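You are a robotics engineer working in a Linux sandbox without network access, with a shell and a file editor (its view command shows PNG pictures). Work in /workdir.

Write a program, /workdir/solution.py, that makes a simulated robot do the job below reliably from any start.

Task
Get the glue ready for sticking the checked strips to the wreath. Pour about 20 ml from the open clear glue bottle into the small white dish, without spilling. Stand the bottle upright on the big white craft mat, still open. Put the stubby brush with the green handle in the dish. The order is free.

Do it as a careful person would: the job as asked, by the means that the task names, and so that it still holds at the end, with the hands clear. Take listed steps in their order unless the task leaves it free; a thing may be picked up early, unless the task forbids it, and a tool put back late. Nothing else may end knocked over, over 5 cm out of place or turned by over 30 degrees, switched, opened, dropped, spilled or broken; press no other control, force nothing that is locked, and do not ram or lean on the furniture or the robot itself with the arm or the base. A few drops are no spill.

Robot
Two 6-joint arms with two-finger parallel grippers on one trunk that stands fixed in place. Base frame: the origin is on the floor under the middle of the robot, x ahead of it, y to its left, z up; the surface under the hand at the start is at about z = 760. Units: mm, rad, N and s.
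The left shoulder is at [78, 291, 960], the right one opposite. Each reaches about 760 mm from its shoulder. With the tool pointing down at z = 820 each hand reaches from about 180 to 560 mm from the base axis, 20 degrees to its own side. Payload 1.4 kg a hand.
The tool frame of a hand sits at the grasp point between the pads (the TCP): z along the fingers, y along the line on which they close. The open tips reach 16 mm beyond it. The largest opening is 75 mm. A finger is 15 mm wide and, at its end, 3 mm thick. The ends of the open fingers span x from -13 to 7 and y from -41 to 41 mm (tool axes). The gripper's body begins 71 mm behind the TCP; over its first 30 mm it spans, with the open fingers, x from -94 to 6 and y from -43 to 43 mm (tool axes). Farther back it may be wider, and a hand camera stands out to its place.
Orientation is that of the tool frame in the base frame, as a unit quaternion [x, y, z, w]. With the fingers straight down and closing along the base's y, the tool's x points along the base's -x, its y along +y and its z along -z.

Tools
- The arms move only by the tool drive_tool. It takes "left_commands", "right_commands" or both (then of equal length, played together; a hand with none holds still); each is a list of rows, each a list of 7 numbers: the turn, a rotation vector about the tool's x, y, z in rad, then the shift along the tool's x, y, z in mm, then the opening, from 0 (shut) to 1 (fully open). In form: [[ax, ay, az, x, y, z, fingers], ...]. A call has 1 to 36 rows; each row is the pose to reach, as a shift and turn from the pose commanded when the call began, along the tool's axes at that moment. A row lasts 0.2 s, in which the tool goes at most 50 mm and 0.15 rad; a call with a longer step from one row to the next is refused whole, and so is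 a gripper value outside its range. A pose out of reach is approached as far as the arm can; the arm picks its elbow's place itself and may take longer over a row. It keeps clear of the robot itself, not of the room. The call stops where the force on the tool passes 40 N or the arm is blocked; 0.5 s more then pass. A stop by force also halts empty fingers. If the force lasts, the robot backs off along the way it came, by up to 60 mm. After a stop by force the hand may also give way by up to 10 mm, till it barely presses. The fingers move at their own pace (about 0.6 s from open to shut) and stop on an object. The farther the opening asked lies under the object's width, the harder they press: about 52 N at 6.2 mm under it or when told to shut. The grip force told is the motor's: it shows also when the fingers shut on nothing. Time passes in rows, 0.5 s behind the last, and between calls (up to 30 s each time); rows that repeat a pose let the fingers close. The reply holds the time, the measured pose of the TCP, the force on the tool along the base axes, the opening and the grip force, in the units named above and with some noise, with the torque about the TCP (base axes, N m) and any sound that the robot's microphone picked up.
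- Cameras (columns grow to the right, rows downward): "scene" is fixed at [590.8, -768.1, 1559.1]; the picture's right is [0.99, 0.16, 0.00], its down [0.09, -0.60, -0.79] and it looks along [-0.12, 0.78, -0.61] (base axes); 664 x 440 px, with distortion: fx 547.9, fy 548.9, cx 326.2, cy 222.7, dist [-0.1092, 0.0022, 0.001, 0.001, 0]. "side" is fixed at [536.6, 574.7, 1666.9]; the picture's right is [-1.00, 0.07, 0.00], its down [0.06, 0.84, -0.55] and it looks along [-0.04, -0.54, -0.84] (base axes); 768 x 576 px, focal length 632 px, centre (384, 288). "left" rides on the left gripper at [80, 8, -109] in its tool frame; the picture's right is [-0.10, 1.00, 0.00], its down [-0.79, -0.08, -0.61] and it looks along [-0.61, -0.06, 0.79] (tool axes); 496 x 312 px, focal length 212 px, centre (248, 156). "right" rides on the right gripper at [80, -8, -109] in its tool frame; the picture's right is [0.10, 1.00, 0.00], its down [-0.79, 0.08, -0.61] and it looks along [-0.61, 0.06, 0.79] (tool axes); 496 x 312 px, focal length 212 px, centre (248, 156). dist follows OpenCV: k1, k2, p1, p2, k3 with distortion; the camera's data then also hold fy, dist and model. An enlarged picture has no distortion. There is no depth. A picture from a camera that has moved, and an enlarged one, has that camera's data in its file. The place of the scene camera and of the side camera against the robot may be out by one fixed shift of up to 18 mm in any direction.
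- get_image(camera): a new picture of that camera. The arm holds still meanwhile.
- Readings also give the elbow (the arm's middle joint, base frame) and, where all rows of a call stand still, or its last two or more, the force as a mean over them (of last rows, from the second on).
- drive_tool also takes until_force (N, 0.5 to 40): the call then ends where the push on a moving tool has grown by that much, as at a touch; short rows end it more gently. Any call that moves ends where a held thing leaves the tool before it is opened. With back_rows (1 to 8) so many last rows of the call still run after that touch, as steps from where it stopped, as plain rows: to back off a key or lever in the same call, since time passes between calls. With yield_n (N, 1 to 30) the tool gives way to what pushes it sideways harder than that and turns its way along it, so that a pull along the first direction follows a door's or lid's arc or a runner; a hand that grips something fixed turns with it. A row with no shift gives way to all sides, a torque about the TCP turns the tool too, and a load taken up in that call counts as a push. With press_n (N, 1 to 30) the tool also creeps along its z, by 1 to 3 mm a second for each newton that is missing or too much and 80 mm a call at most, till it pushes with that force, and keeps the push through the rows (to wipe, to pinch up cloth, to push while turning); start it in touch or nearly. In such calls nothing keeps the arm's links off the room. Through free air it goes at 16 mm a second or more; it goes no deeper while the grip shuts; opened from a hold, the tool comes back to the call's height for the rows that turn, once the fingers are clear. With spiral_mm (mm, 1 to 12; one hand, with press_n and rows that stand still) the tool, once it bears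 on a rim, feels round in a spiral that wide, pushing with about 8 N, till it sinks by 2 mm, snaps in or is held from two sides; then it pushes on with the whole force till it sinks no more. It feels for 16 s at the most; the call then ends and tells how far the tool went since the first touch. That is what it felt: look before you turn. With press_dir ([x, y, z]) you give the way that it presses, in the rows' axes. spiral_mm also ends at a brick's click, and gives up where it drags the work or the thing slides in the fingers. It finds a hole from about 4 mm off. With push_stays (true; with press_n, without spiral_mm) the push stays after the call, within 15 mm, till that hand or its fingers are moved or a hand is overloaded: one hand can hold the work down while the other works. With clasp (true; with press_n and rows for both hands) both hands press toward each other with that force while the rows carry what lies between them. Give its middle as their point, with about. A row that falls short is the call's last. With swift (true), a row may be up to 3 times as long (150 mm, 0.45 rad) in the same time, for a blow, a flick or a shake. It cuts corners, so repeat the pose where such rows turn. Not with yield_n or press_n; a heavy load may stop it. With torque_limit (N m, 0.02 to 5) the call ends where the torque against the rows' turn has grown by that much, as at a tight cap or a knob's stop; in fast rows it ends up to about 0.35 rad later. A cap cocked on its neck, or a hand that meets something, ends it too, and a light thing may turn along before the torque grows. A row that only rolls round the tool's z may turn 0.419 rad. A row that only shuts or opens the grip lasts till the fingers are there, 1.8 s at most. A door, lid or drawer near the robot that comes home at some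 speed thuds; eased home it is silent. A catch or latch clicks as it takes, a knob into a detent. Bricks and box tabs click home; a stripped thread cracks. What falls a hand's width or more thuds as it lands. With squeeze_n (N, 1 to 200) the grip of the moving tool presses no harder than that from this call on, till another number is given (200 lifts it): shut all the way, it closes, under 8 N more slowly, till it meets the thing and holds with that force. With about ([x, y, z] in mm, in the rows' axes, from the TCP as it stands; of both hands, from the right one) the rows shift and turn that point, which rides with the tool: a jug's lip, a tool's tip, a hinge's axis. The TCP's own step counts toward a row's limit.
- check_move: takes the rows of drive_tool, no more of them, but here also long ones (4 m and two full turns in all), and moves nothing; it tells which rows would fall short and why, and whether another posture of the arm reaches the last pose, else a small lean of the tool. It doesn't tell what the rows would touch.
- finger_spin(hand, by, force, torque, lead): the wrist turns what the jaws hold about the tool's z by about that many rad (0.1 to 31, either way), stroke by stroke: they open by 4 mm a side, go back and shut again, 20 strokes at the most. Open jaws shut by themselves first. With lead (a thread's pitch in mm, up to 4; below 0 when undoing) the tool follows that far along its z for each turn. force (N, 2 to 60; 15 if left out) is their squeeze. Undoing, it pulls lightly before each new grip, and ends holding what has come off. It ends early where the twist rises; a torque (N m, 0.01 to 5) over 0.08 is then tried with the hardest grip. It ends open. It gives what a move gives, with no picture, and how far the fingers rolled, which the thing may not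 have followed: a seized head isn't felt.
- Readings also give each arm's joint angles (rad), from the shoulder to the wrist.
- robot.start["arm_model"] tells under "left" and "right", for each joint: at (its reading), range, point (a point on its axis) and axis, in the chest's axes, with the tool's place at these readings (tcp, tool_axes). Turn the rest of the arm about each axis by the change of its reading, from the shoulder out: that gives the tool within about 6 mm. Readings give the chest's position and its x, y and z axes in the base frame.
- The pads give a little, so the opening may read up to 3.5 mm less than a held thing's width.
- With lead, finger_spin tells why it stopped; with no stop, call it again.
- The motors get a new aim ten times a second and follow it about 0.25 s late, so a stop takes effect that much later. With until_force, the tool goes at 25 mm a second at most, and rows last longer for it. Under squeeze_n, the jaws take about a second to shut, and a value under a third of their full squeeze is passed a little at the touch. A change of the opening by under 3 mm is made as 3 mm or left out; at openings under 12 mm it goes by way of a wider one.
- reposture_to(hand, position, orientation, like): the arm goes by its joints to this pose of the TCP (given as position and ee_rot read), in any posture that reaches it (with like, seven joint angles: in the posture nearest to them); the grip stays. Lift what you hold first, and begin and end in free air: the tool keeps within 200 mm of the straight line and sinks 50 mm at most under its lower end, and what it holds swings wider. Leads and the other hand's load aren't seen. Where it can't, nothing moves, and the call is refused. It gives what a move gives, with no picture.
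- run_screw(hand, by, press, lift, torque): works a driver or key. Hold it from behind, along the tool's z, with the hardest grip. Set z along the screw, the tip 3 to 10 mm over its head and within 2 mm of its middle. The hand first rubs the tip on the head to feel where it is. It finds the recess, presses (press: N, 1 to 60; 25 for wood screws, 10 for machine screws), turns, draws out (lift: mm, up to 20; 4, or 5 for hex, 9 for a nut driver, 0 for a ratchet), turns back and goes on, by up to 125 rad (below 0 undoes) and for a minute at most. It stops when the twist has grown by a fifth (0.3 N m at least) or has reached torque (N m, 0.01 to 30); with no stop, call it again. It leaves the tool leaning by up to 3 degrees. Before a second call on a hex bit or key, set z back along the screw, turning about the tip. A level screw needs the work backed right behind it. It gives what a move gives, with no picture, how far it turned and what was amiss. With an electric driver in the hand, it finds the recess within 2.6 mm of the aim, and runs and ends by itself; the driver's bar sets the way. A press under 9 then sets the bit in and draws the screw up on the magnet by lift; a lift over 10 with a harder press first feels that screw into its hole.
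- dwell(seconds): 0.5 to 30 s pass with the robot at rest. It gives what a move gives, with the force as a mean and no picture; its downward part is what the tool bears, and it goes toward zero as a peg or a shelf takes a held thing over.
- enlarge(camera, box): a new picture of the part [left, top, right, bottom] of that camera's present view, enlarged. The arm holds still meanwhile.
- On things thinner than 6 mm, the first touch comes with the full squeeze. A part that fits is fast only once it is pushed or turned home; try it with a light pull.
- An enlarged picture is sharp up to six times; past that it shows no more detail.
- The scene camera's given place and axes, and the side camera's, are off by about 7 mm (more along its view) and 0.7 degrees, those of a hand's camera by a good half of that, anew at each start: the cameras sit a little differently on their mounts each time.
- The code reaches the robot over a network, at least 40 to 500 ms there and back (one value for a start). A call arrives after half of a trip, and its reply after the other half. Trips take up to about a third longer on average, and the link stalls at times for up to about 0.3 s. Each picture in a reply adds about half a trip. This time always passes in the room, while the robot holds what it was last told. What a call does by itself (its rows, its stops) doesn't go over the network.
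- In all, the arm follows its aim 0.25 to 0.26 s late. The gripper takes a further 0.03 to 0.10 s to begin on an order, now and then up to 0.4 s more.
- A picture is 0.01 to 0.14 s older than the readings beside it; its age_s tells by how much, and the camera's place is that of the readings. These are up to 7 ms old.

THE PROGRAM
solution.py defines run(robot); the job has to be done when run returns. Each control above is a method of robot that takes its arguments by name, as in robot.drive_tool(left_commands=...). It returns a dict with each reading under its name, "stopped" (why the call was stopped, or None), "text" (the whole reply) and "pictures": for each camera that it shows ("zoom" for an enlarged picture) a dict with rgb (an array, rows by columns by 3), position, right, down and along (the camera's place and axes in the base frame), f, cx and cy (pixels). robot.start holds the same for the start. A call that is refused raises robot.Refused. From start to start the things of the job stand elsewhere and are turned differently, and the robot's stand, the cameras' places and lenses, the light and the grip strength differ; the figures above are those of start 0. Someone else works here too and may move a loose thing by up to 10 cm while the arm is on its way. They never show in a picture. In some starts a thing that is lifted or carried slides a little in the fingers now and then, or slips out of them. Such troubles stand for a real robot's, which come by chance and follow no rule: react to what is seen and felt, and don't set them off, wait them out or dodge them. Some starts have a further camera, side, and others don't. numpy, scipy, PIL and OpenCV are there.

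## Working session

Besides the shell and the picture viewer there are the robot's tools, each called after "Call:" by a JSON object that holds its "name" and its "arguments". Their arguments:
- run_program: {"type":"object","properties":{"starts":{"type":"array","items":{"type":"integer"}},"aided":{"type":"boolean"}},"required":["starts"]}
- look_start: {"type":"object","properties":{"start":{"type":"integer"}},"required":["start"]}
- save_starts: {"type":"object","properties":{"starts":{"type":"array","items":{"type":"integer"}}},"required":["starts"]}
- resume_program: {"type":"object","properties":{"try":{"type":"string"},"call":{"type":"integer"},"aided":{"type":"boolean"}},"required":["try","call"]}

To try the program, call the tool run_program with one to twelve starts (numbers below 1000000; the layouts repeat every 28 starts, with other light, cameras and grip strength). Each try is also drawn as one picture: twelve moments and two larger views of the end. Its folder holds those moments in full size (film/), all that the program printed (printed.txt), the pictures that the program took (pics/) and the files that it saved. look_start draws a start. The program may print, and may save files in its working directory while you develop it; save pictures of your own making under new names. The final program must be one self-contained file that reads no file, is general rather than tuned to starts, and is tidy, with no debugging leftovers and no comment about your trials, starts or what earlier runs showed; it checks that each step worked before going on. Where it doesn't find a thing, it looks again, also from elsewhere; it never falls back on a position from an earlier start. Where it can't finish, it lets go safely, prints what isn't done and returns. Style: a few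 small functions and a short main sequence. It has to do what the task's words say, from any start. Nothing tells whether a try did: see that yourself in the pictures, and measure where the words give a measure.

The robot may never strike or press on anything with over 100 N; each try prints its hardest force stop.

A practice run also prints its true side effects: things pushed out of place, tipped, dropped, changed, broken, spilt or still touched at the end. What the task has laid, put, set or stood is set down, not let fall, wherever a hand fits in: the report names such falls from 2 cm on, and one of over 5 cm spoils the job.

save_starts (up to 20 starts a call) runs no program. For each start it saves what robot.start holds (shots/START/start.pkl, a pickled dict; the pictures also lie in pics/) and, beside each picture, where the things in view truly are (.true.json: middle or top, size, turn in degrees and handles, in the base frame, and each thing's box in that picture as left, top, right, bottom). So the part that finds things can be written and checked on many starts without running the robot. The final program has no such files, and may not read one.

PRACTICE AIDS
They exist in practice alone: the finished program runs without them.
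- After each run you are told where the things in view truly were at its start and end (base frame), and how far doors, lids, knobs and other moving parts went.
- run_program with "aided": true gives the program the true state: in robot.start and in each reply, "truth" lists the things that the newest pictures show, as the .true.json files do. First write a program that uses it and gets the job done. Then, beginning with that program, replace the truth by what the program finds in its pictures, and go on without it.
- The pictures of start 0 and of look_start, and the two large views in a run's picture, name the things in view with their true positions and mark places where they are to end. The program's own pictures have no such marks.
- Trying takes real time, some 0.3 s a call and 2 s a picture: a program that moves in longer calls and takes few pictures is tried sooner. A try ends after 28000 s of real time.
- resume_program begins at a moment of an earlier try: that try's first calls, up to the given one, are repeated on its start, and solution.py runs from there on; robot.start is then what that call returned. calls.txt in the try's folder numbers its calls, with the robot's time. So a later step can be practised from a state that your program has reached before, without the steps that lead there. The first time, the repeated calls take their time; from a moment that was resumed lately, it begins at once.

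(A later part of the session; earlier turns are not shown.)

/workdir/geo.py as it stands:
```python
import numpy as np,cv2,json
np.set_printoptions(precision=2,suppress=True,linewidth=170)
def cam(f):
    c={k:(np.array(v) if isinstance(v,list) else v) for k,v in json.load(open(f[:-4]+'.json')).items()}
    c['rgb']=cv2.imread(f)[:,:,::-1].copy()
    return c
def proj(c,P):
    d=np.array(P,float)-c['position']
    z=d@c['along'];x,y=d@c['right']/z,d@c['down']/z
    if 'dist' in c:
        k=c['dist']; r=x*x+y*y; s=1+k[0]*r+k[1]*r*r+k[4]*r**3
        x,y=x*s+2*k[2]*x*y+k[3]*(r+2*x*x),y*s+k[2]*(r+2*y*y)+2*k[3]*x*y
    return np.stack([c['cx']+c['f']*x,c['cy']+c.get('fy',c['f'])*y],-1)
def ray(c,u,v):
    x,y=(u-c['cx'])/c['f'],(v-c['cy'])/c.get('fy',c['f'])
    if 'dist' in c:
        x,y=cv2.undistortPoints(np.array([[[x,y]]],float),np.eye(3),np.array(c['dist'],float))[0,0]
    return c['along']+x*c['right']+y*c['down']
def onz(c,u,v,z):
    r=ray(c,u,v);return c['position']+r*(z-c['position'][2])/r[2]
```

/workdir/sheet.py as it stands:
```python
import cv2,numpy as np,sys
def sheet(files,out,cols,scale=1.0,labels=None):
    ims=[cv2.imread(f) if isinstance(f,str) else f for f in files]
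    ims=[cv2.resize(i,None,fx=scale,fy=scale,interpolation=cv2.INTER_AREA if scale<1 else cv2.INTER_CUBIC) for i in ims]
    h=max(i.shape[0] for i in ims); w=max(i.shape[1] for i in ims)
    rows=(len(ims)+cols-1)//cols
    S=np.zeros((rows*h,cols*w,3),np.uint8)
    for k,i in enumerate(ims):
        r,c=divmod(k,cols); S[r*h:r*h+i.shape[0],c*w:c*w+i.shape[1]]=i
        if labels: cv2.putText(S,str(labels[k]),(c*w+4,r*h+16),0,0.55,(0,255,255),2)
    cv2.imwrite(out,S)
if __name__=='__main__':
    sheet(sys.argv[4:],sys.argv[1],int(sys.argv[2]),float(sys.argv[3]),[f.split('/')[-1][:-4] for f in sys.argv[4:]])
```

View /workdir/runs/008_start20/film.png

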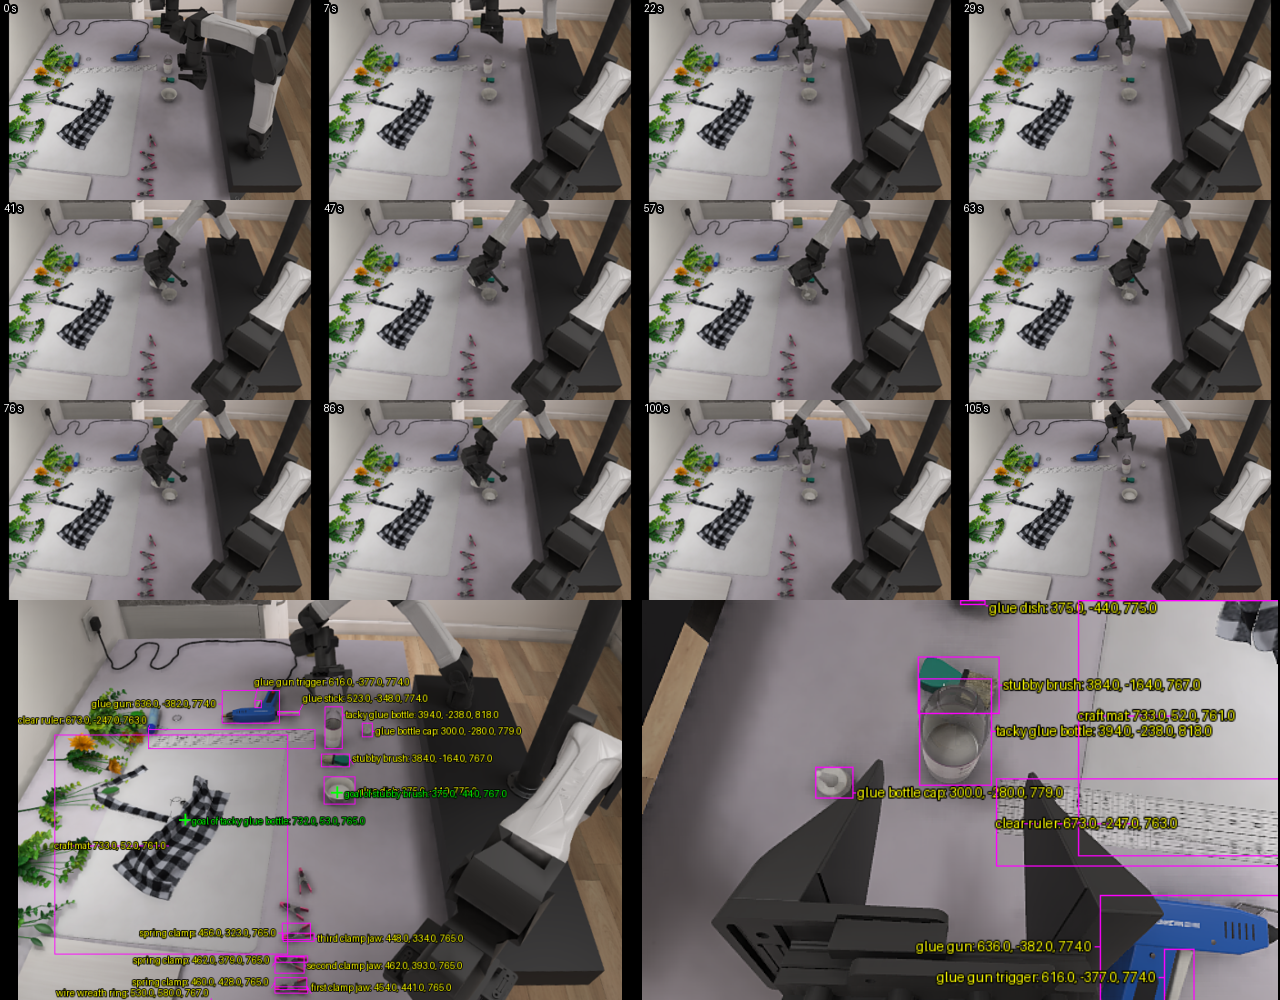

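```bash
cd /workdir; ls runs/008*/pics/*.png | tr '\n' ' '; cat runs/008*/calls.txt | head -100
```

```text
runs/008_start20/pics/000_left.png runs/008_start20/pics/000_right.png runs/008_start20/pics/000_scene.png runs/008_start20/pics/000_side.png runs/008_start20/pics/003_zoom.png runs/008_start20/pics/004_zoom.png runs/008_start20/pics/005_zoom.png runs/008_start20/pics/006_zoom.png runs/008_start20/pics/010_right.png runs/008_start20/pics/012_right.png runs/008_start20/pics/013_zoom.png runs/008_start20/pics/016_right.png runs/008_start20/pics/017_zoom.png runs/008_start20/pics/018_zoom.png runs/008_start20/pics/020_right.png runs/008_start20/pics/021_zoom.png runs/008_start20/pics/024_right.png runs/008_start20/pics/027_right.png runs/008_start20/pics/029_right.png runs/008_start20/pics/030_zoom.png runs/008_start20/pics/031_zoom.png runs/008_start20/pics/034_zoom.png runs/008_start20/pics/036_zoom.png runs/008_start20/pics/038_zoom.png runs/008_start20/pics/041_zoom.png runs/008_start20/pics/043_zoom.png runs/008_start20/pics/045_zoom.png runs/008_start20/pics/046_zoom.png runs/008_start20/pics/049_zoom.png runs/008_start20/pics/050_zoom.png runs/008_start20/pics/052_zoom.png runs/008_start20/pics/053_zoom.png runs/008_start20/pics/055_zoom.png runs/008_start20/pics/056_zoom.png runs/008_start20/pics/059_zoom.png runs/008_start20/pics/061_zoom.png runs/008_start20/pics/063_zoom.png runs/008_start20/pics/065_zoom.png runs/008_start20/pics/068_zoom.png runs/008_start20/pics/069_zoom.png runs/008_start20/pics/071_zoom.png runs/008_start20/pics/072_zoom.png runs/008_start20/pics/074_zoom.png runs/008_start20/pics/075_zoom.png runs/008_start20/pics/078_zoom.png runs/008_start20/pics/079_zoom.png runs/008_start20/pics/081_zoom.png runs/008_start20/pics/082_zoom.png runs/008_start20/pics/084_zoom.png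 runs/008_start20/pics/085_zoom.png runs/008_start20/pics/086_right.png runs/008_start20/pics/089_zoom.png runs/008_start20/pics/090_zoom.png runs/008_start20/pics/093_zoom.png runs/008_start20/pics/094_zoom.png runs/008_start20/pics/096_right.png runs/008_start20/pics/097_zoom.png runs/008_start20/pics/104_right.png runs/008_start20/pics/105_zoom.png runs/008_start20/pics/106_zoom.png runs/008_start20/pics/107_zoom.png runs/008_start20/pics/108_zoom.png 1 6.8 s drive_tool
2 7.1 s enlarge
3 7.5 s enlarge
4 7.9 s enlarge
5 8.3 s enlarge
6 9.9 s drive_tool
7 16.3 s drive_tool
8 16.6 s get_image
9 18.1 s drive_tool
10 18.4 s get_image
11 18.8 s enlarge
12 21.6 s drive_tool
13 21.8 s get_image
14 22.2 s enlarge
15 22.6 s enlarge
16 25.4 s drive_tool
17 25.7 s get_image
18 26.1 s enlarge
19 28.6 s drive_tool
20 28.9 s get_image
21 34.2 s drive_tool
22 34.5 s get_image
23 38.0 s drive_tool
24 38.3 s get_image
25 38.7 s enlarge
26 39.2 s enlarge
27 41.4 s drive_tool
28 41.7 s enlarge
29 43.4 s drive_tool
30 43.7 s enlarge
31 45.0 s drive_tool
32 45.2 s enlarge
33 46.6 s drive_tool
34 46.9 s enlarge
35 48.2 s drive_tool
36 48.5 s enlarge
37 49.8 s drive_tool
38 50.1 s enlarge
39 50.5 s enlarge
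40 51.6 s drive_tool
41 51.9 s enlarge
42 52.3 s enlarge
43 53.5 s drive_tool
44 53.8 s enlarge
45 54.3 s enlarge
46 55.4 s drive_tool
47 55.7 s enlarge
48 56.1 s enlarge
49 57.4 s drive_tool
50 57.7 s enlarge
51 58.9 s drive_tool
52 59.1 s enlarge
53 60.2 s drive_tool
54 60.5 s enlarge
55 61.6 s drive_tool
56 61.9 s enlarge
57 63.3 s drive_tool
58 63.5 s enlarge
59 63.9 s enlarge
60 65.1 s drive_tool
61 65.3 s enlarge
62 65.7 s enlarge
63 66.9 s drive_tool
64 67.2 s enlarge
65 67.6 s enlarge
66 68.7 s drive_tool
67 69.0 s enlarge
68 69.4 s enlarge
69 70.5 s drive_tool
70 70.8 s enlarge
71 71.2 s enlarge
72 72.3 s drive_tool
73 72.6 s enlarge
74 73.1 s enlarge
75 73.5 s get_image
76 76.0 s drive_tool
77 76.3 s enlarge
78 76.7 s enlarge
79 85.6 s dwell
80 85.9 s enlarge
81 86.3 s enlarge
82 88.9 s drive_tool
83 89.1 s get_image
84 89.5 s enlarge
85 94.9 s drive_tool
86 98.7 s drive_tool
87 100.2 s drive_tool
88 102.4 s drive_tool
89 102.7 s get_image
90 103.2 s enlarge
91 103.6 s enlarge
92 104.1 s enlarge
93 104.5 s enlarge
```

```bash
cd /workdir && P=runs/008_start20/pics; python3 sheet.py v/a.png 3 1.2 $P/012_right.png $P/013_zoom.png $P/016_right.png $P/020_right.png $P/021_zoom.png $P/024_right.png $P/027_right.png $P/029_right.png $P/086_right.png; python3 sheet.py v/b.png 4 0.95 $P/034_zoom.png $P/036_zoom.png $P/038_zoom.png $P/041_zoom.png $P/043_zoom.png $P/045_zoom.png $P/049_zoom.png $P/055_zoom.png $P/059_zoom.png $P/061_zoom.png $P/063_zoom.png $P/065_zoom.png $P/068_zoom.png $P/071_zoom.png $P/078_zoom.png $P/084_zoom.png $P/089_zoom.png $P/093_zoom.png $P/096_right.png $P/097_zoom.png
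```

```text
(no output)
```

View /workdir/v/a.png

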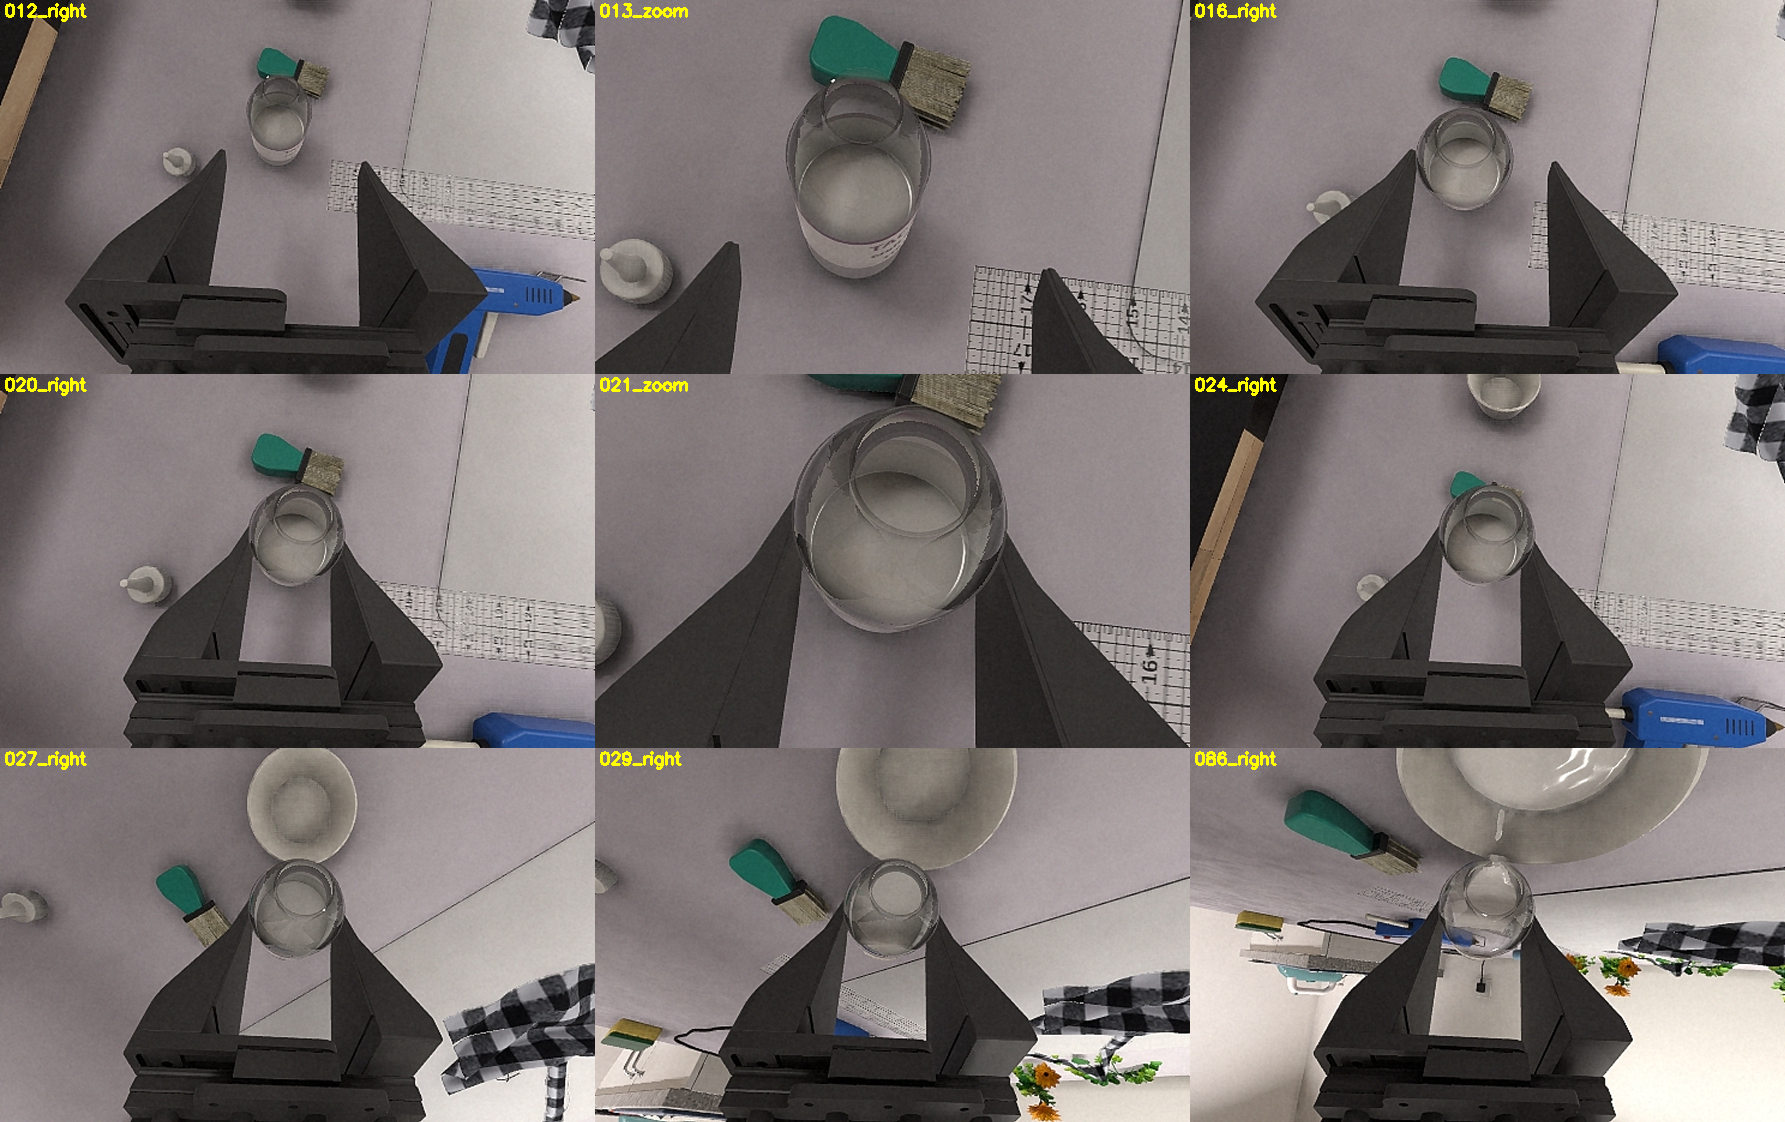

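View /workdir/v/b.png

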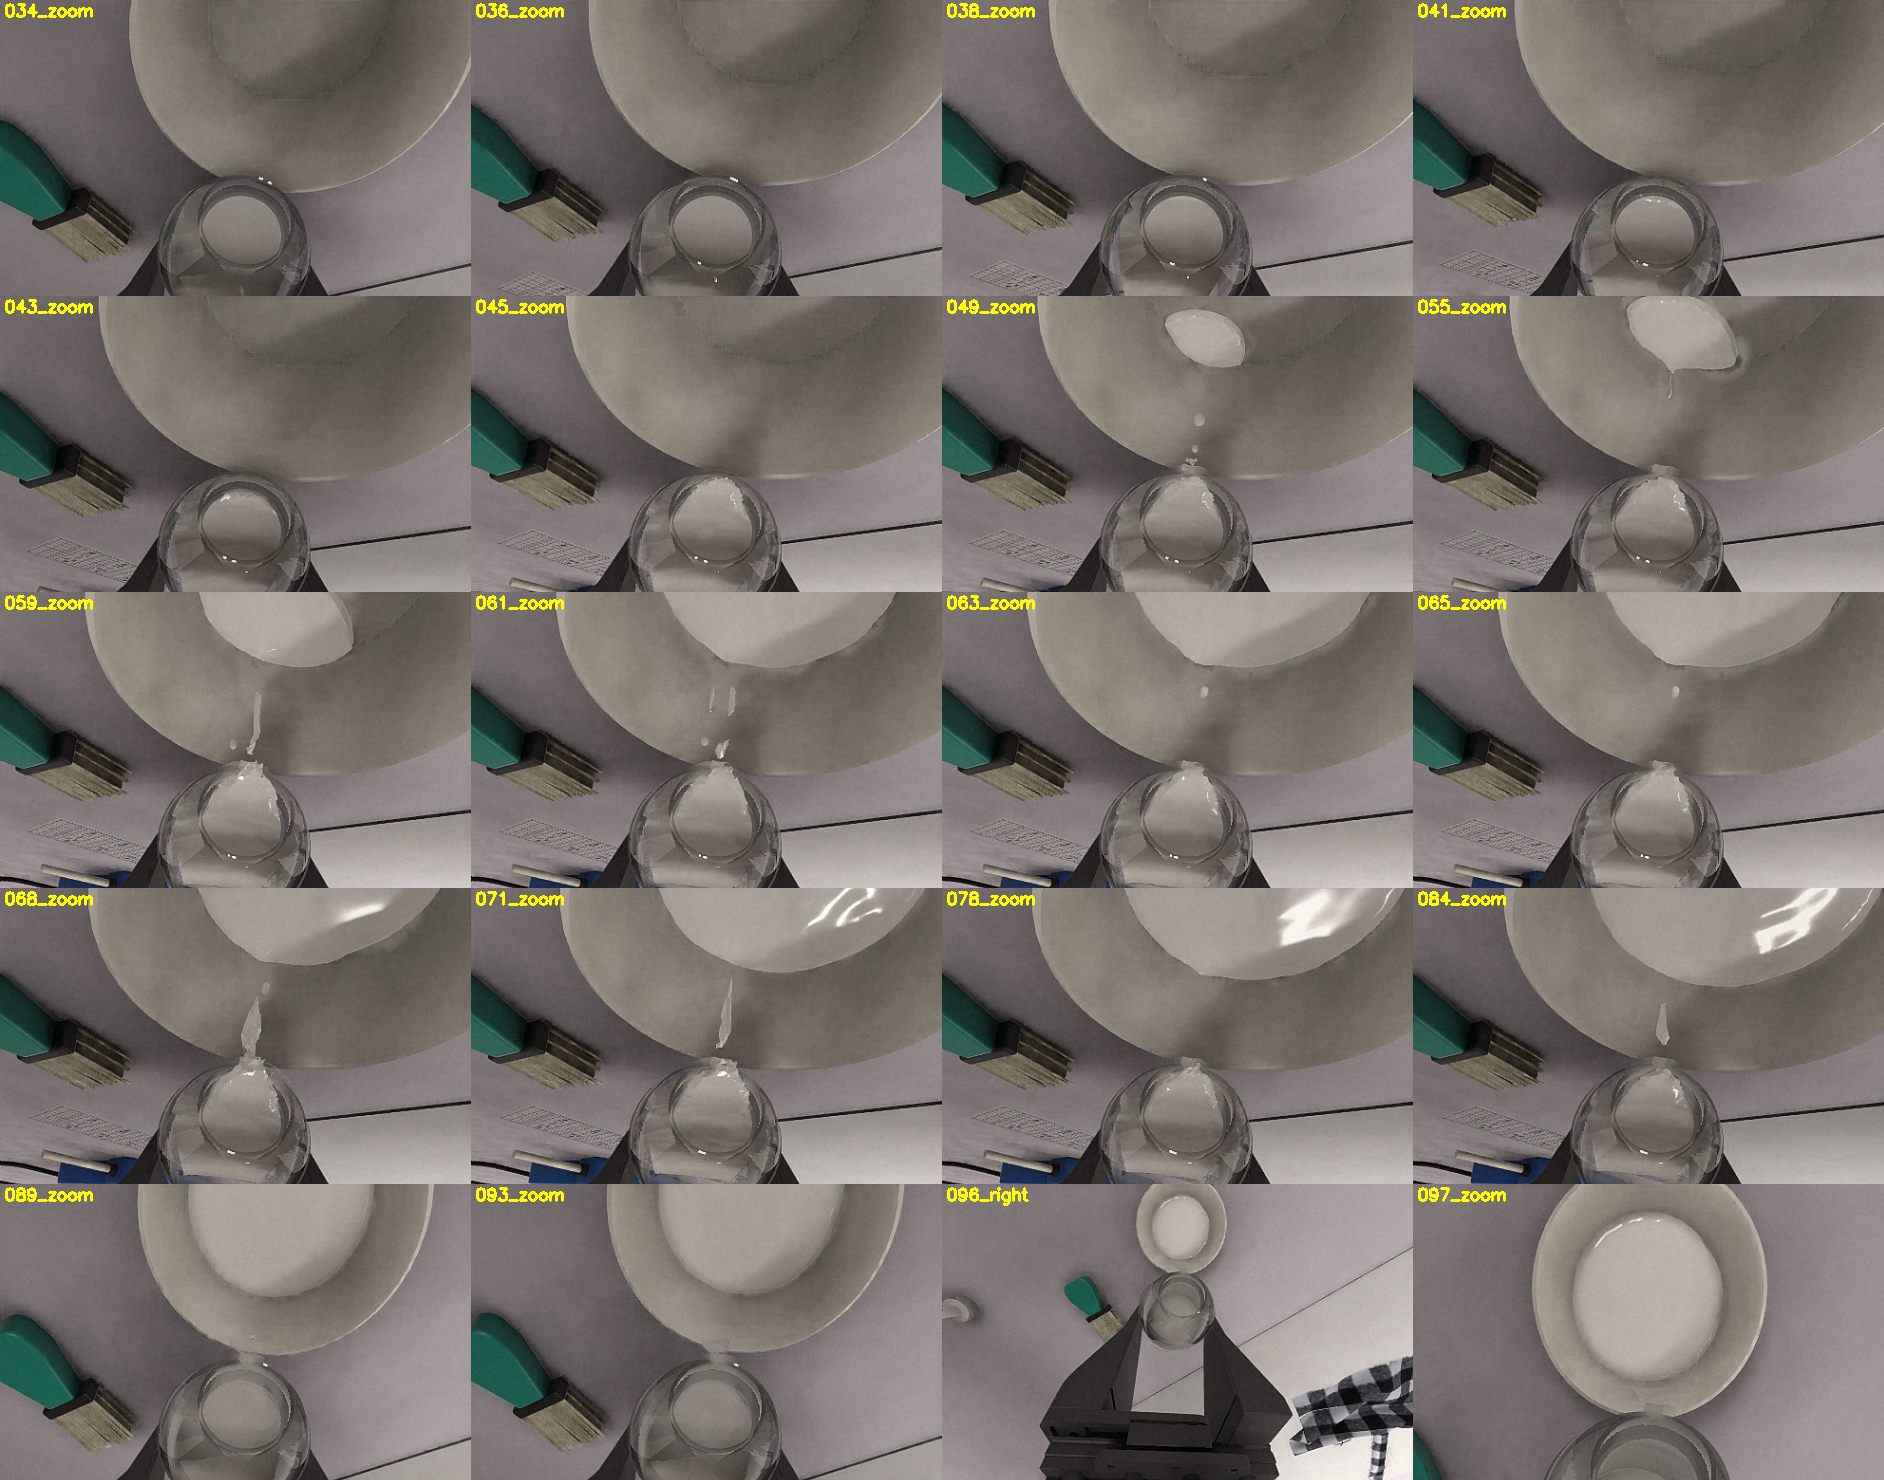

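```bash
cd /workdir && P=runs/008_start20/pics; python3 sheet.py v/a.png 4 0.62 $P/003_zoom.png $P/004_zoom.png $P/005_zoom.png $P/006_zoom.png $P/105_zoom.png $P/106_zoom.png $P/108_zoom.png $P/107_zoom.png $P/017_zoom.png $P/018_zoom.png $P/030_zoom.png $P/031_zoom.png $P/050_zoom.png $P/072_zoom.png $P/085_zoom.png $P/094_zoom.png;  python3 sheet.py v/b.png 2 1.9 $P/097_zoom.png $P/093_zoom.png $P/034_zoom.png $P/104_right.png; cat $P/097_zoom.json $P/096_right.json; cat $P/096_right.true.json 2>/dev/null | head -40
```

```text
{"position": [367.4, -46.1, 978.2], "right": [0.567, 0.8236, 0.012], "down": [0.7239, -0.5053, 0.4697], "along": [0.3929, -0.2576, -0.8828], "f": 549.7, "cx": 238.9, "cy": 405.1, "age_s": 0.02}{"position": [367.4, -46.1, 978.2], "right": [0.5669, 0.8236, 0.0119], "down": [0.724, -0.5052, 0.4697], "along": [0.3929, -0.2576, -0.8828], "f": 211.7, "cx": 248.0, "cy": 156.0, "age_s": 0.045}
```

View /workdir/v/a.png

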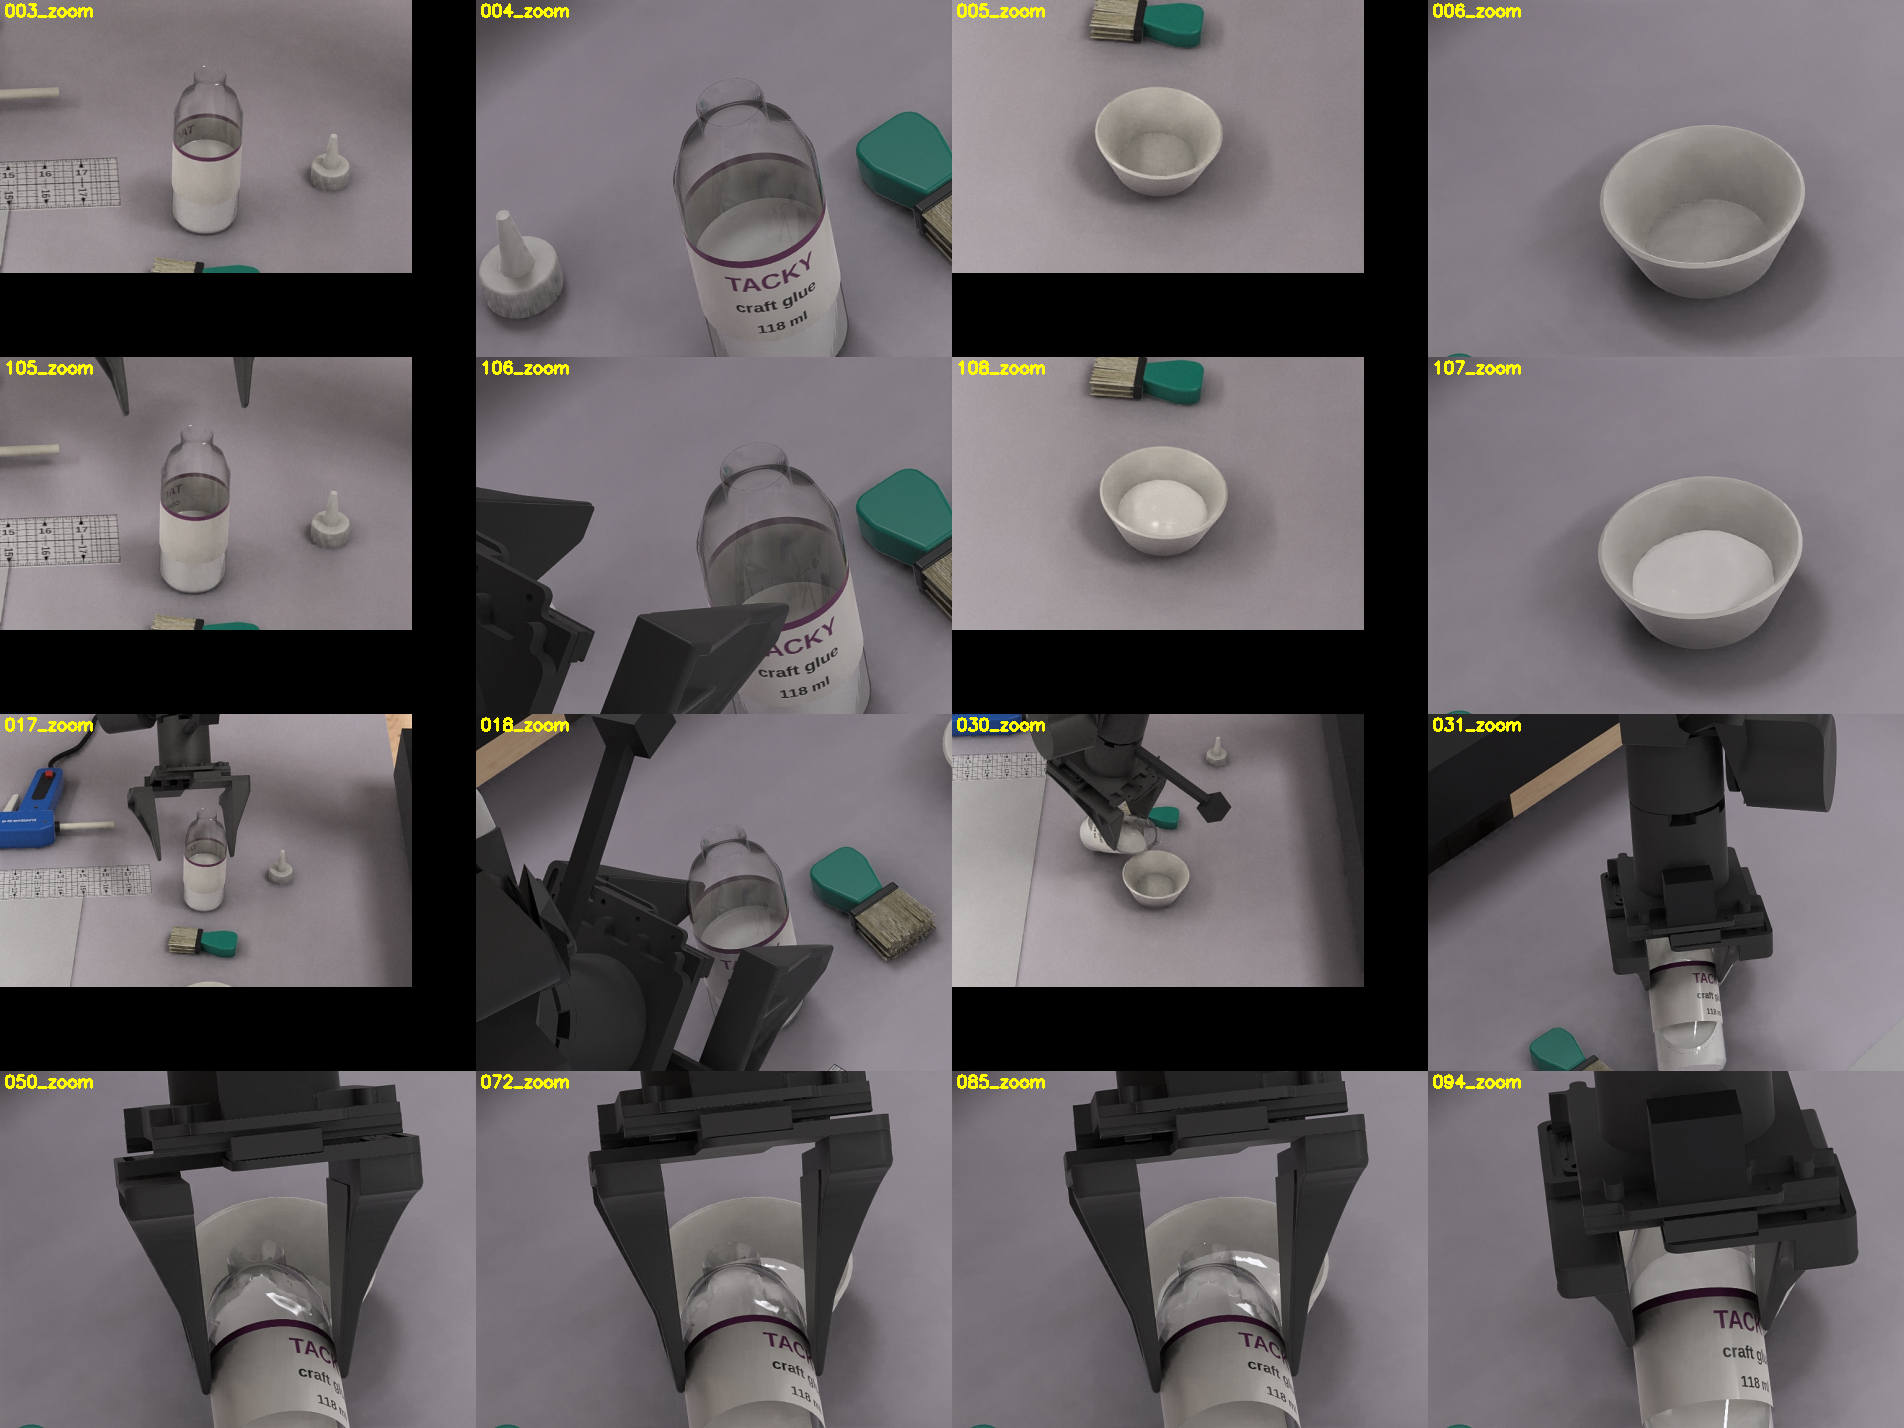

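View /workdir/v/b.png

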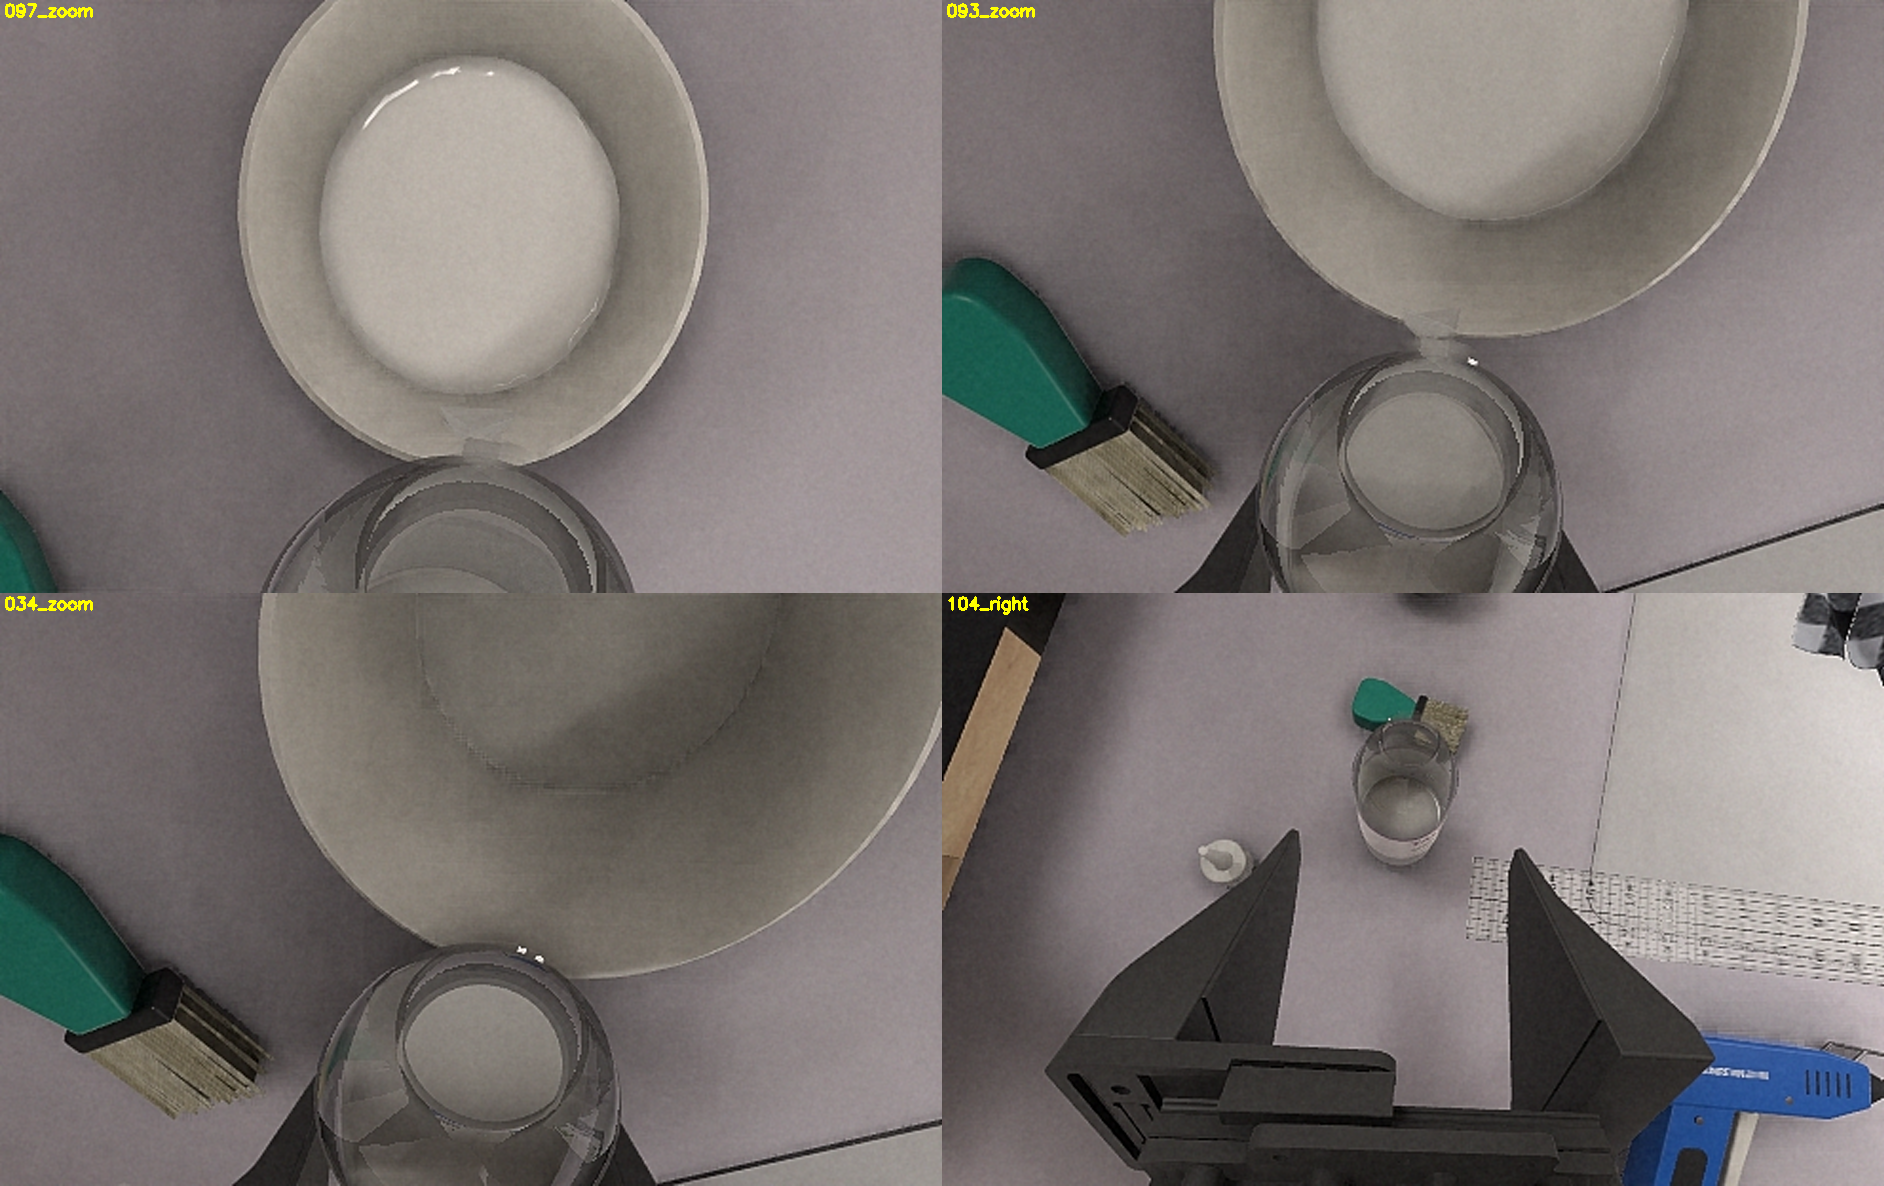

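```bash
cd /workdir && cat > feat0.py <<'E'
from geo import *
from sheet import sheet
import sys
def feats(c):
    L=np.log(cv2.GaussianBlur(c['rgb'].astype(np.float32),(0,0),.7)+8)
    g=np.stack(np.meshgrid(np.arange(260,460,8.),np.arange(-350,350,8.),[760.]),-1).reshape(-1,3)
    uv=proj(c,g).round().astype(int);H,W=L.shape[:2];uv=uv[(uv>=0).all(1)&(uv<[W,H]).all(1)]
    s=L[uv[:,1],uv[:,0]];s=s[s.mean(1)>np.percentile(s.mean(1),90)-.45]
    t=np.median(s,0);L=L-t
    return L.mean(2),L[...,1]-L[...,[0,2]].mean(2),L[...,0]-L[...,2],np.exp(t)
ims=[];lab=[]
for s in map(int,sys.argv[2:]):
    c=cam(f'shots/{s}/pics/000_{sys.argv[1]}.png');l,g,y,t=feats(c);print(s,t)
    f=lambda a,k:cv2.cvtColor(np.clip(128+a*k,0,255).astype(np.uint8),cv2.COLOR_GRAY2BGR)
    ims+=[c['rgb'][...,::-1],f(g,1200),f(y,700)];lab+=[s,'g','y']
sheet(ims,'v/a.png',3,.95,lab)
E
python3 feat0.py scene 1 3 9 18
```

```text
1 [156.79 148.16 148.84]
3 [156.79 135.89 132.64]
9 [133.68 133.74 140.01]
18 [163.2  152.09 149.75]
```

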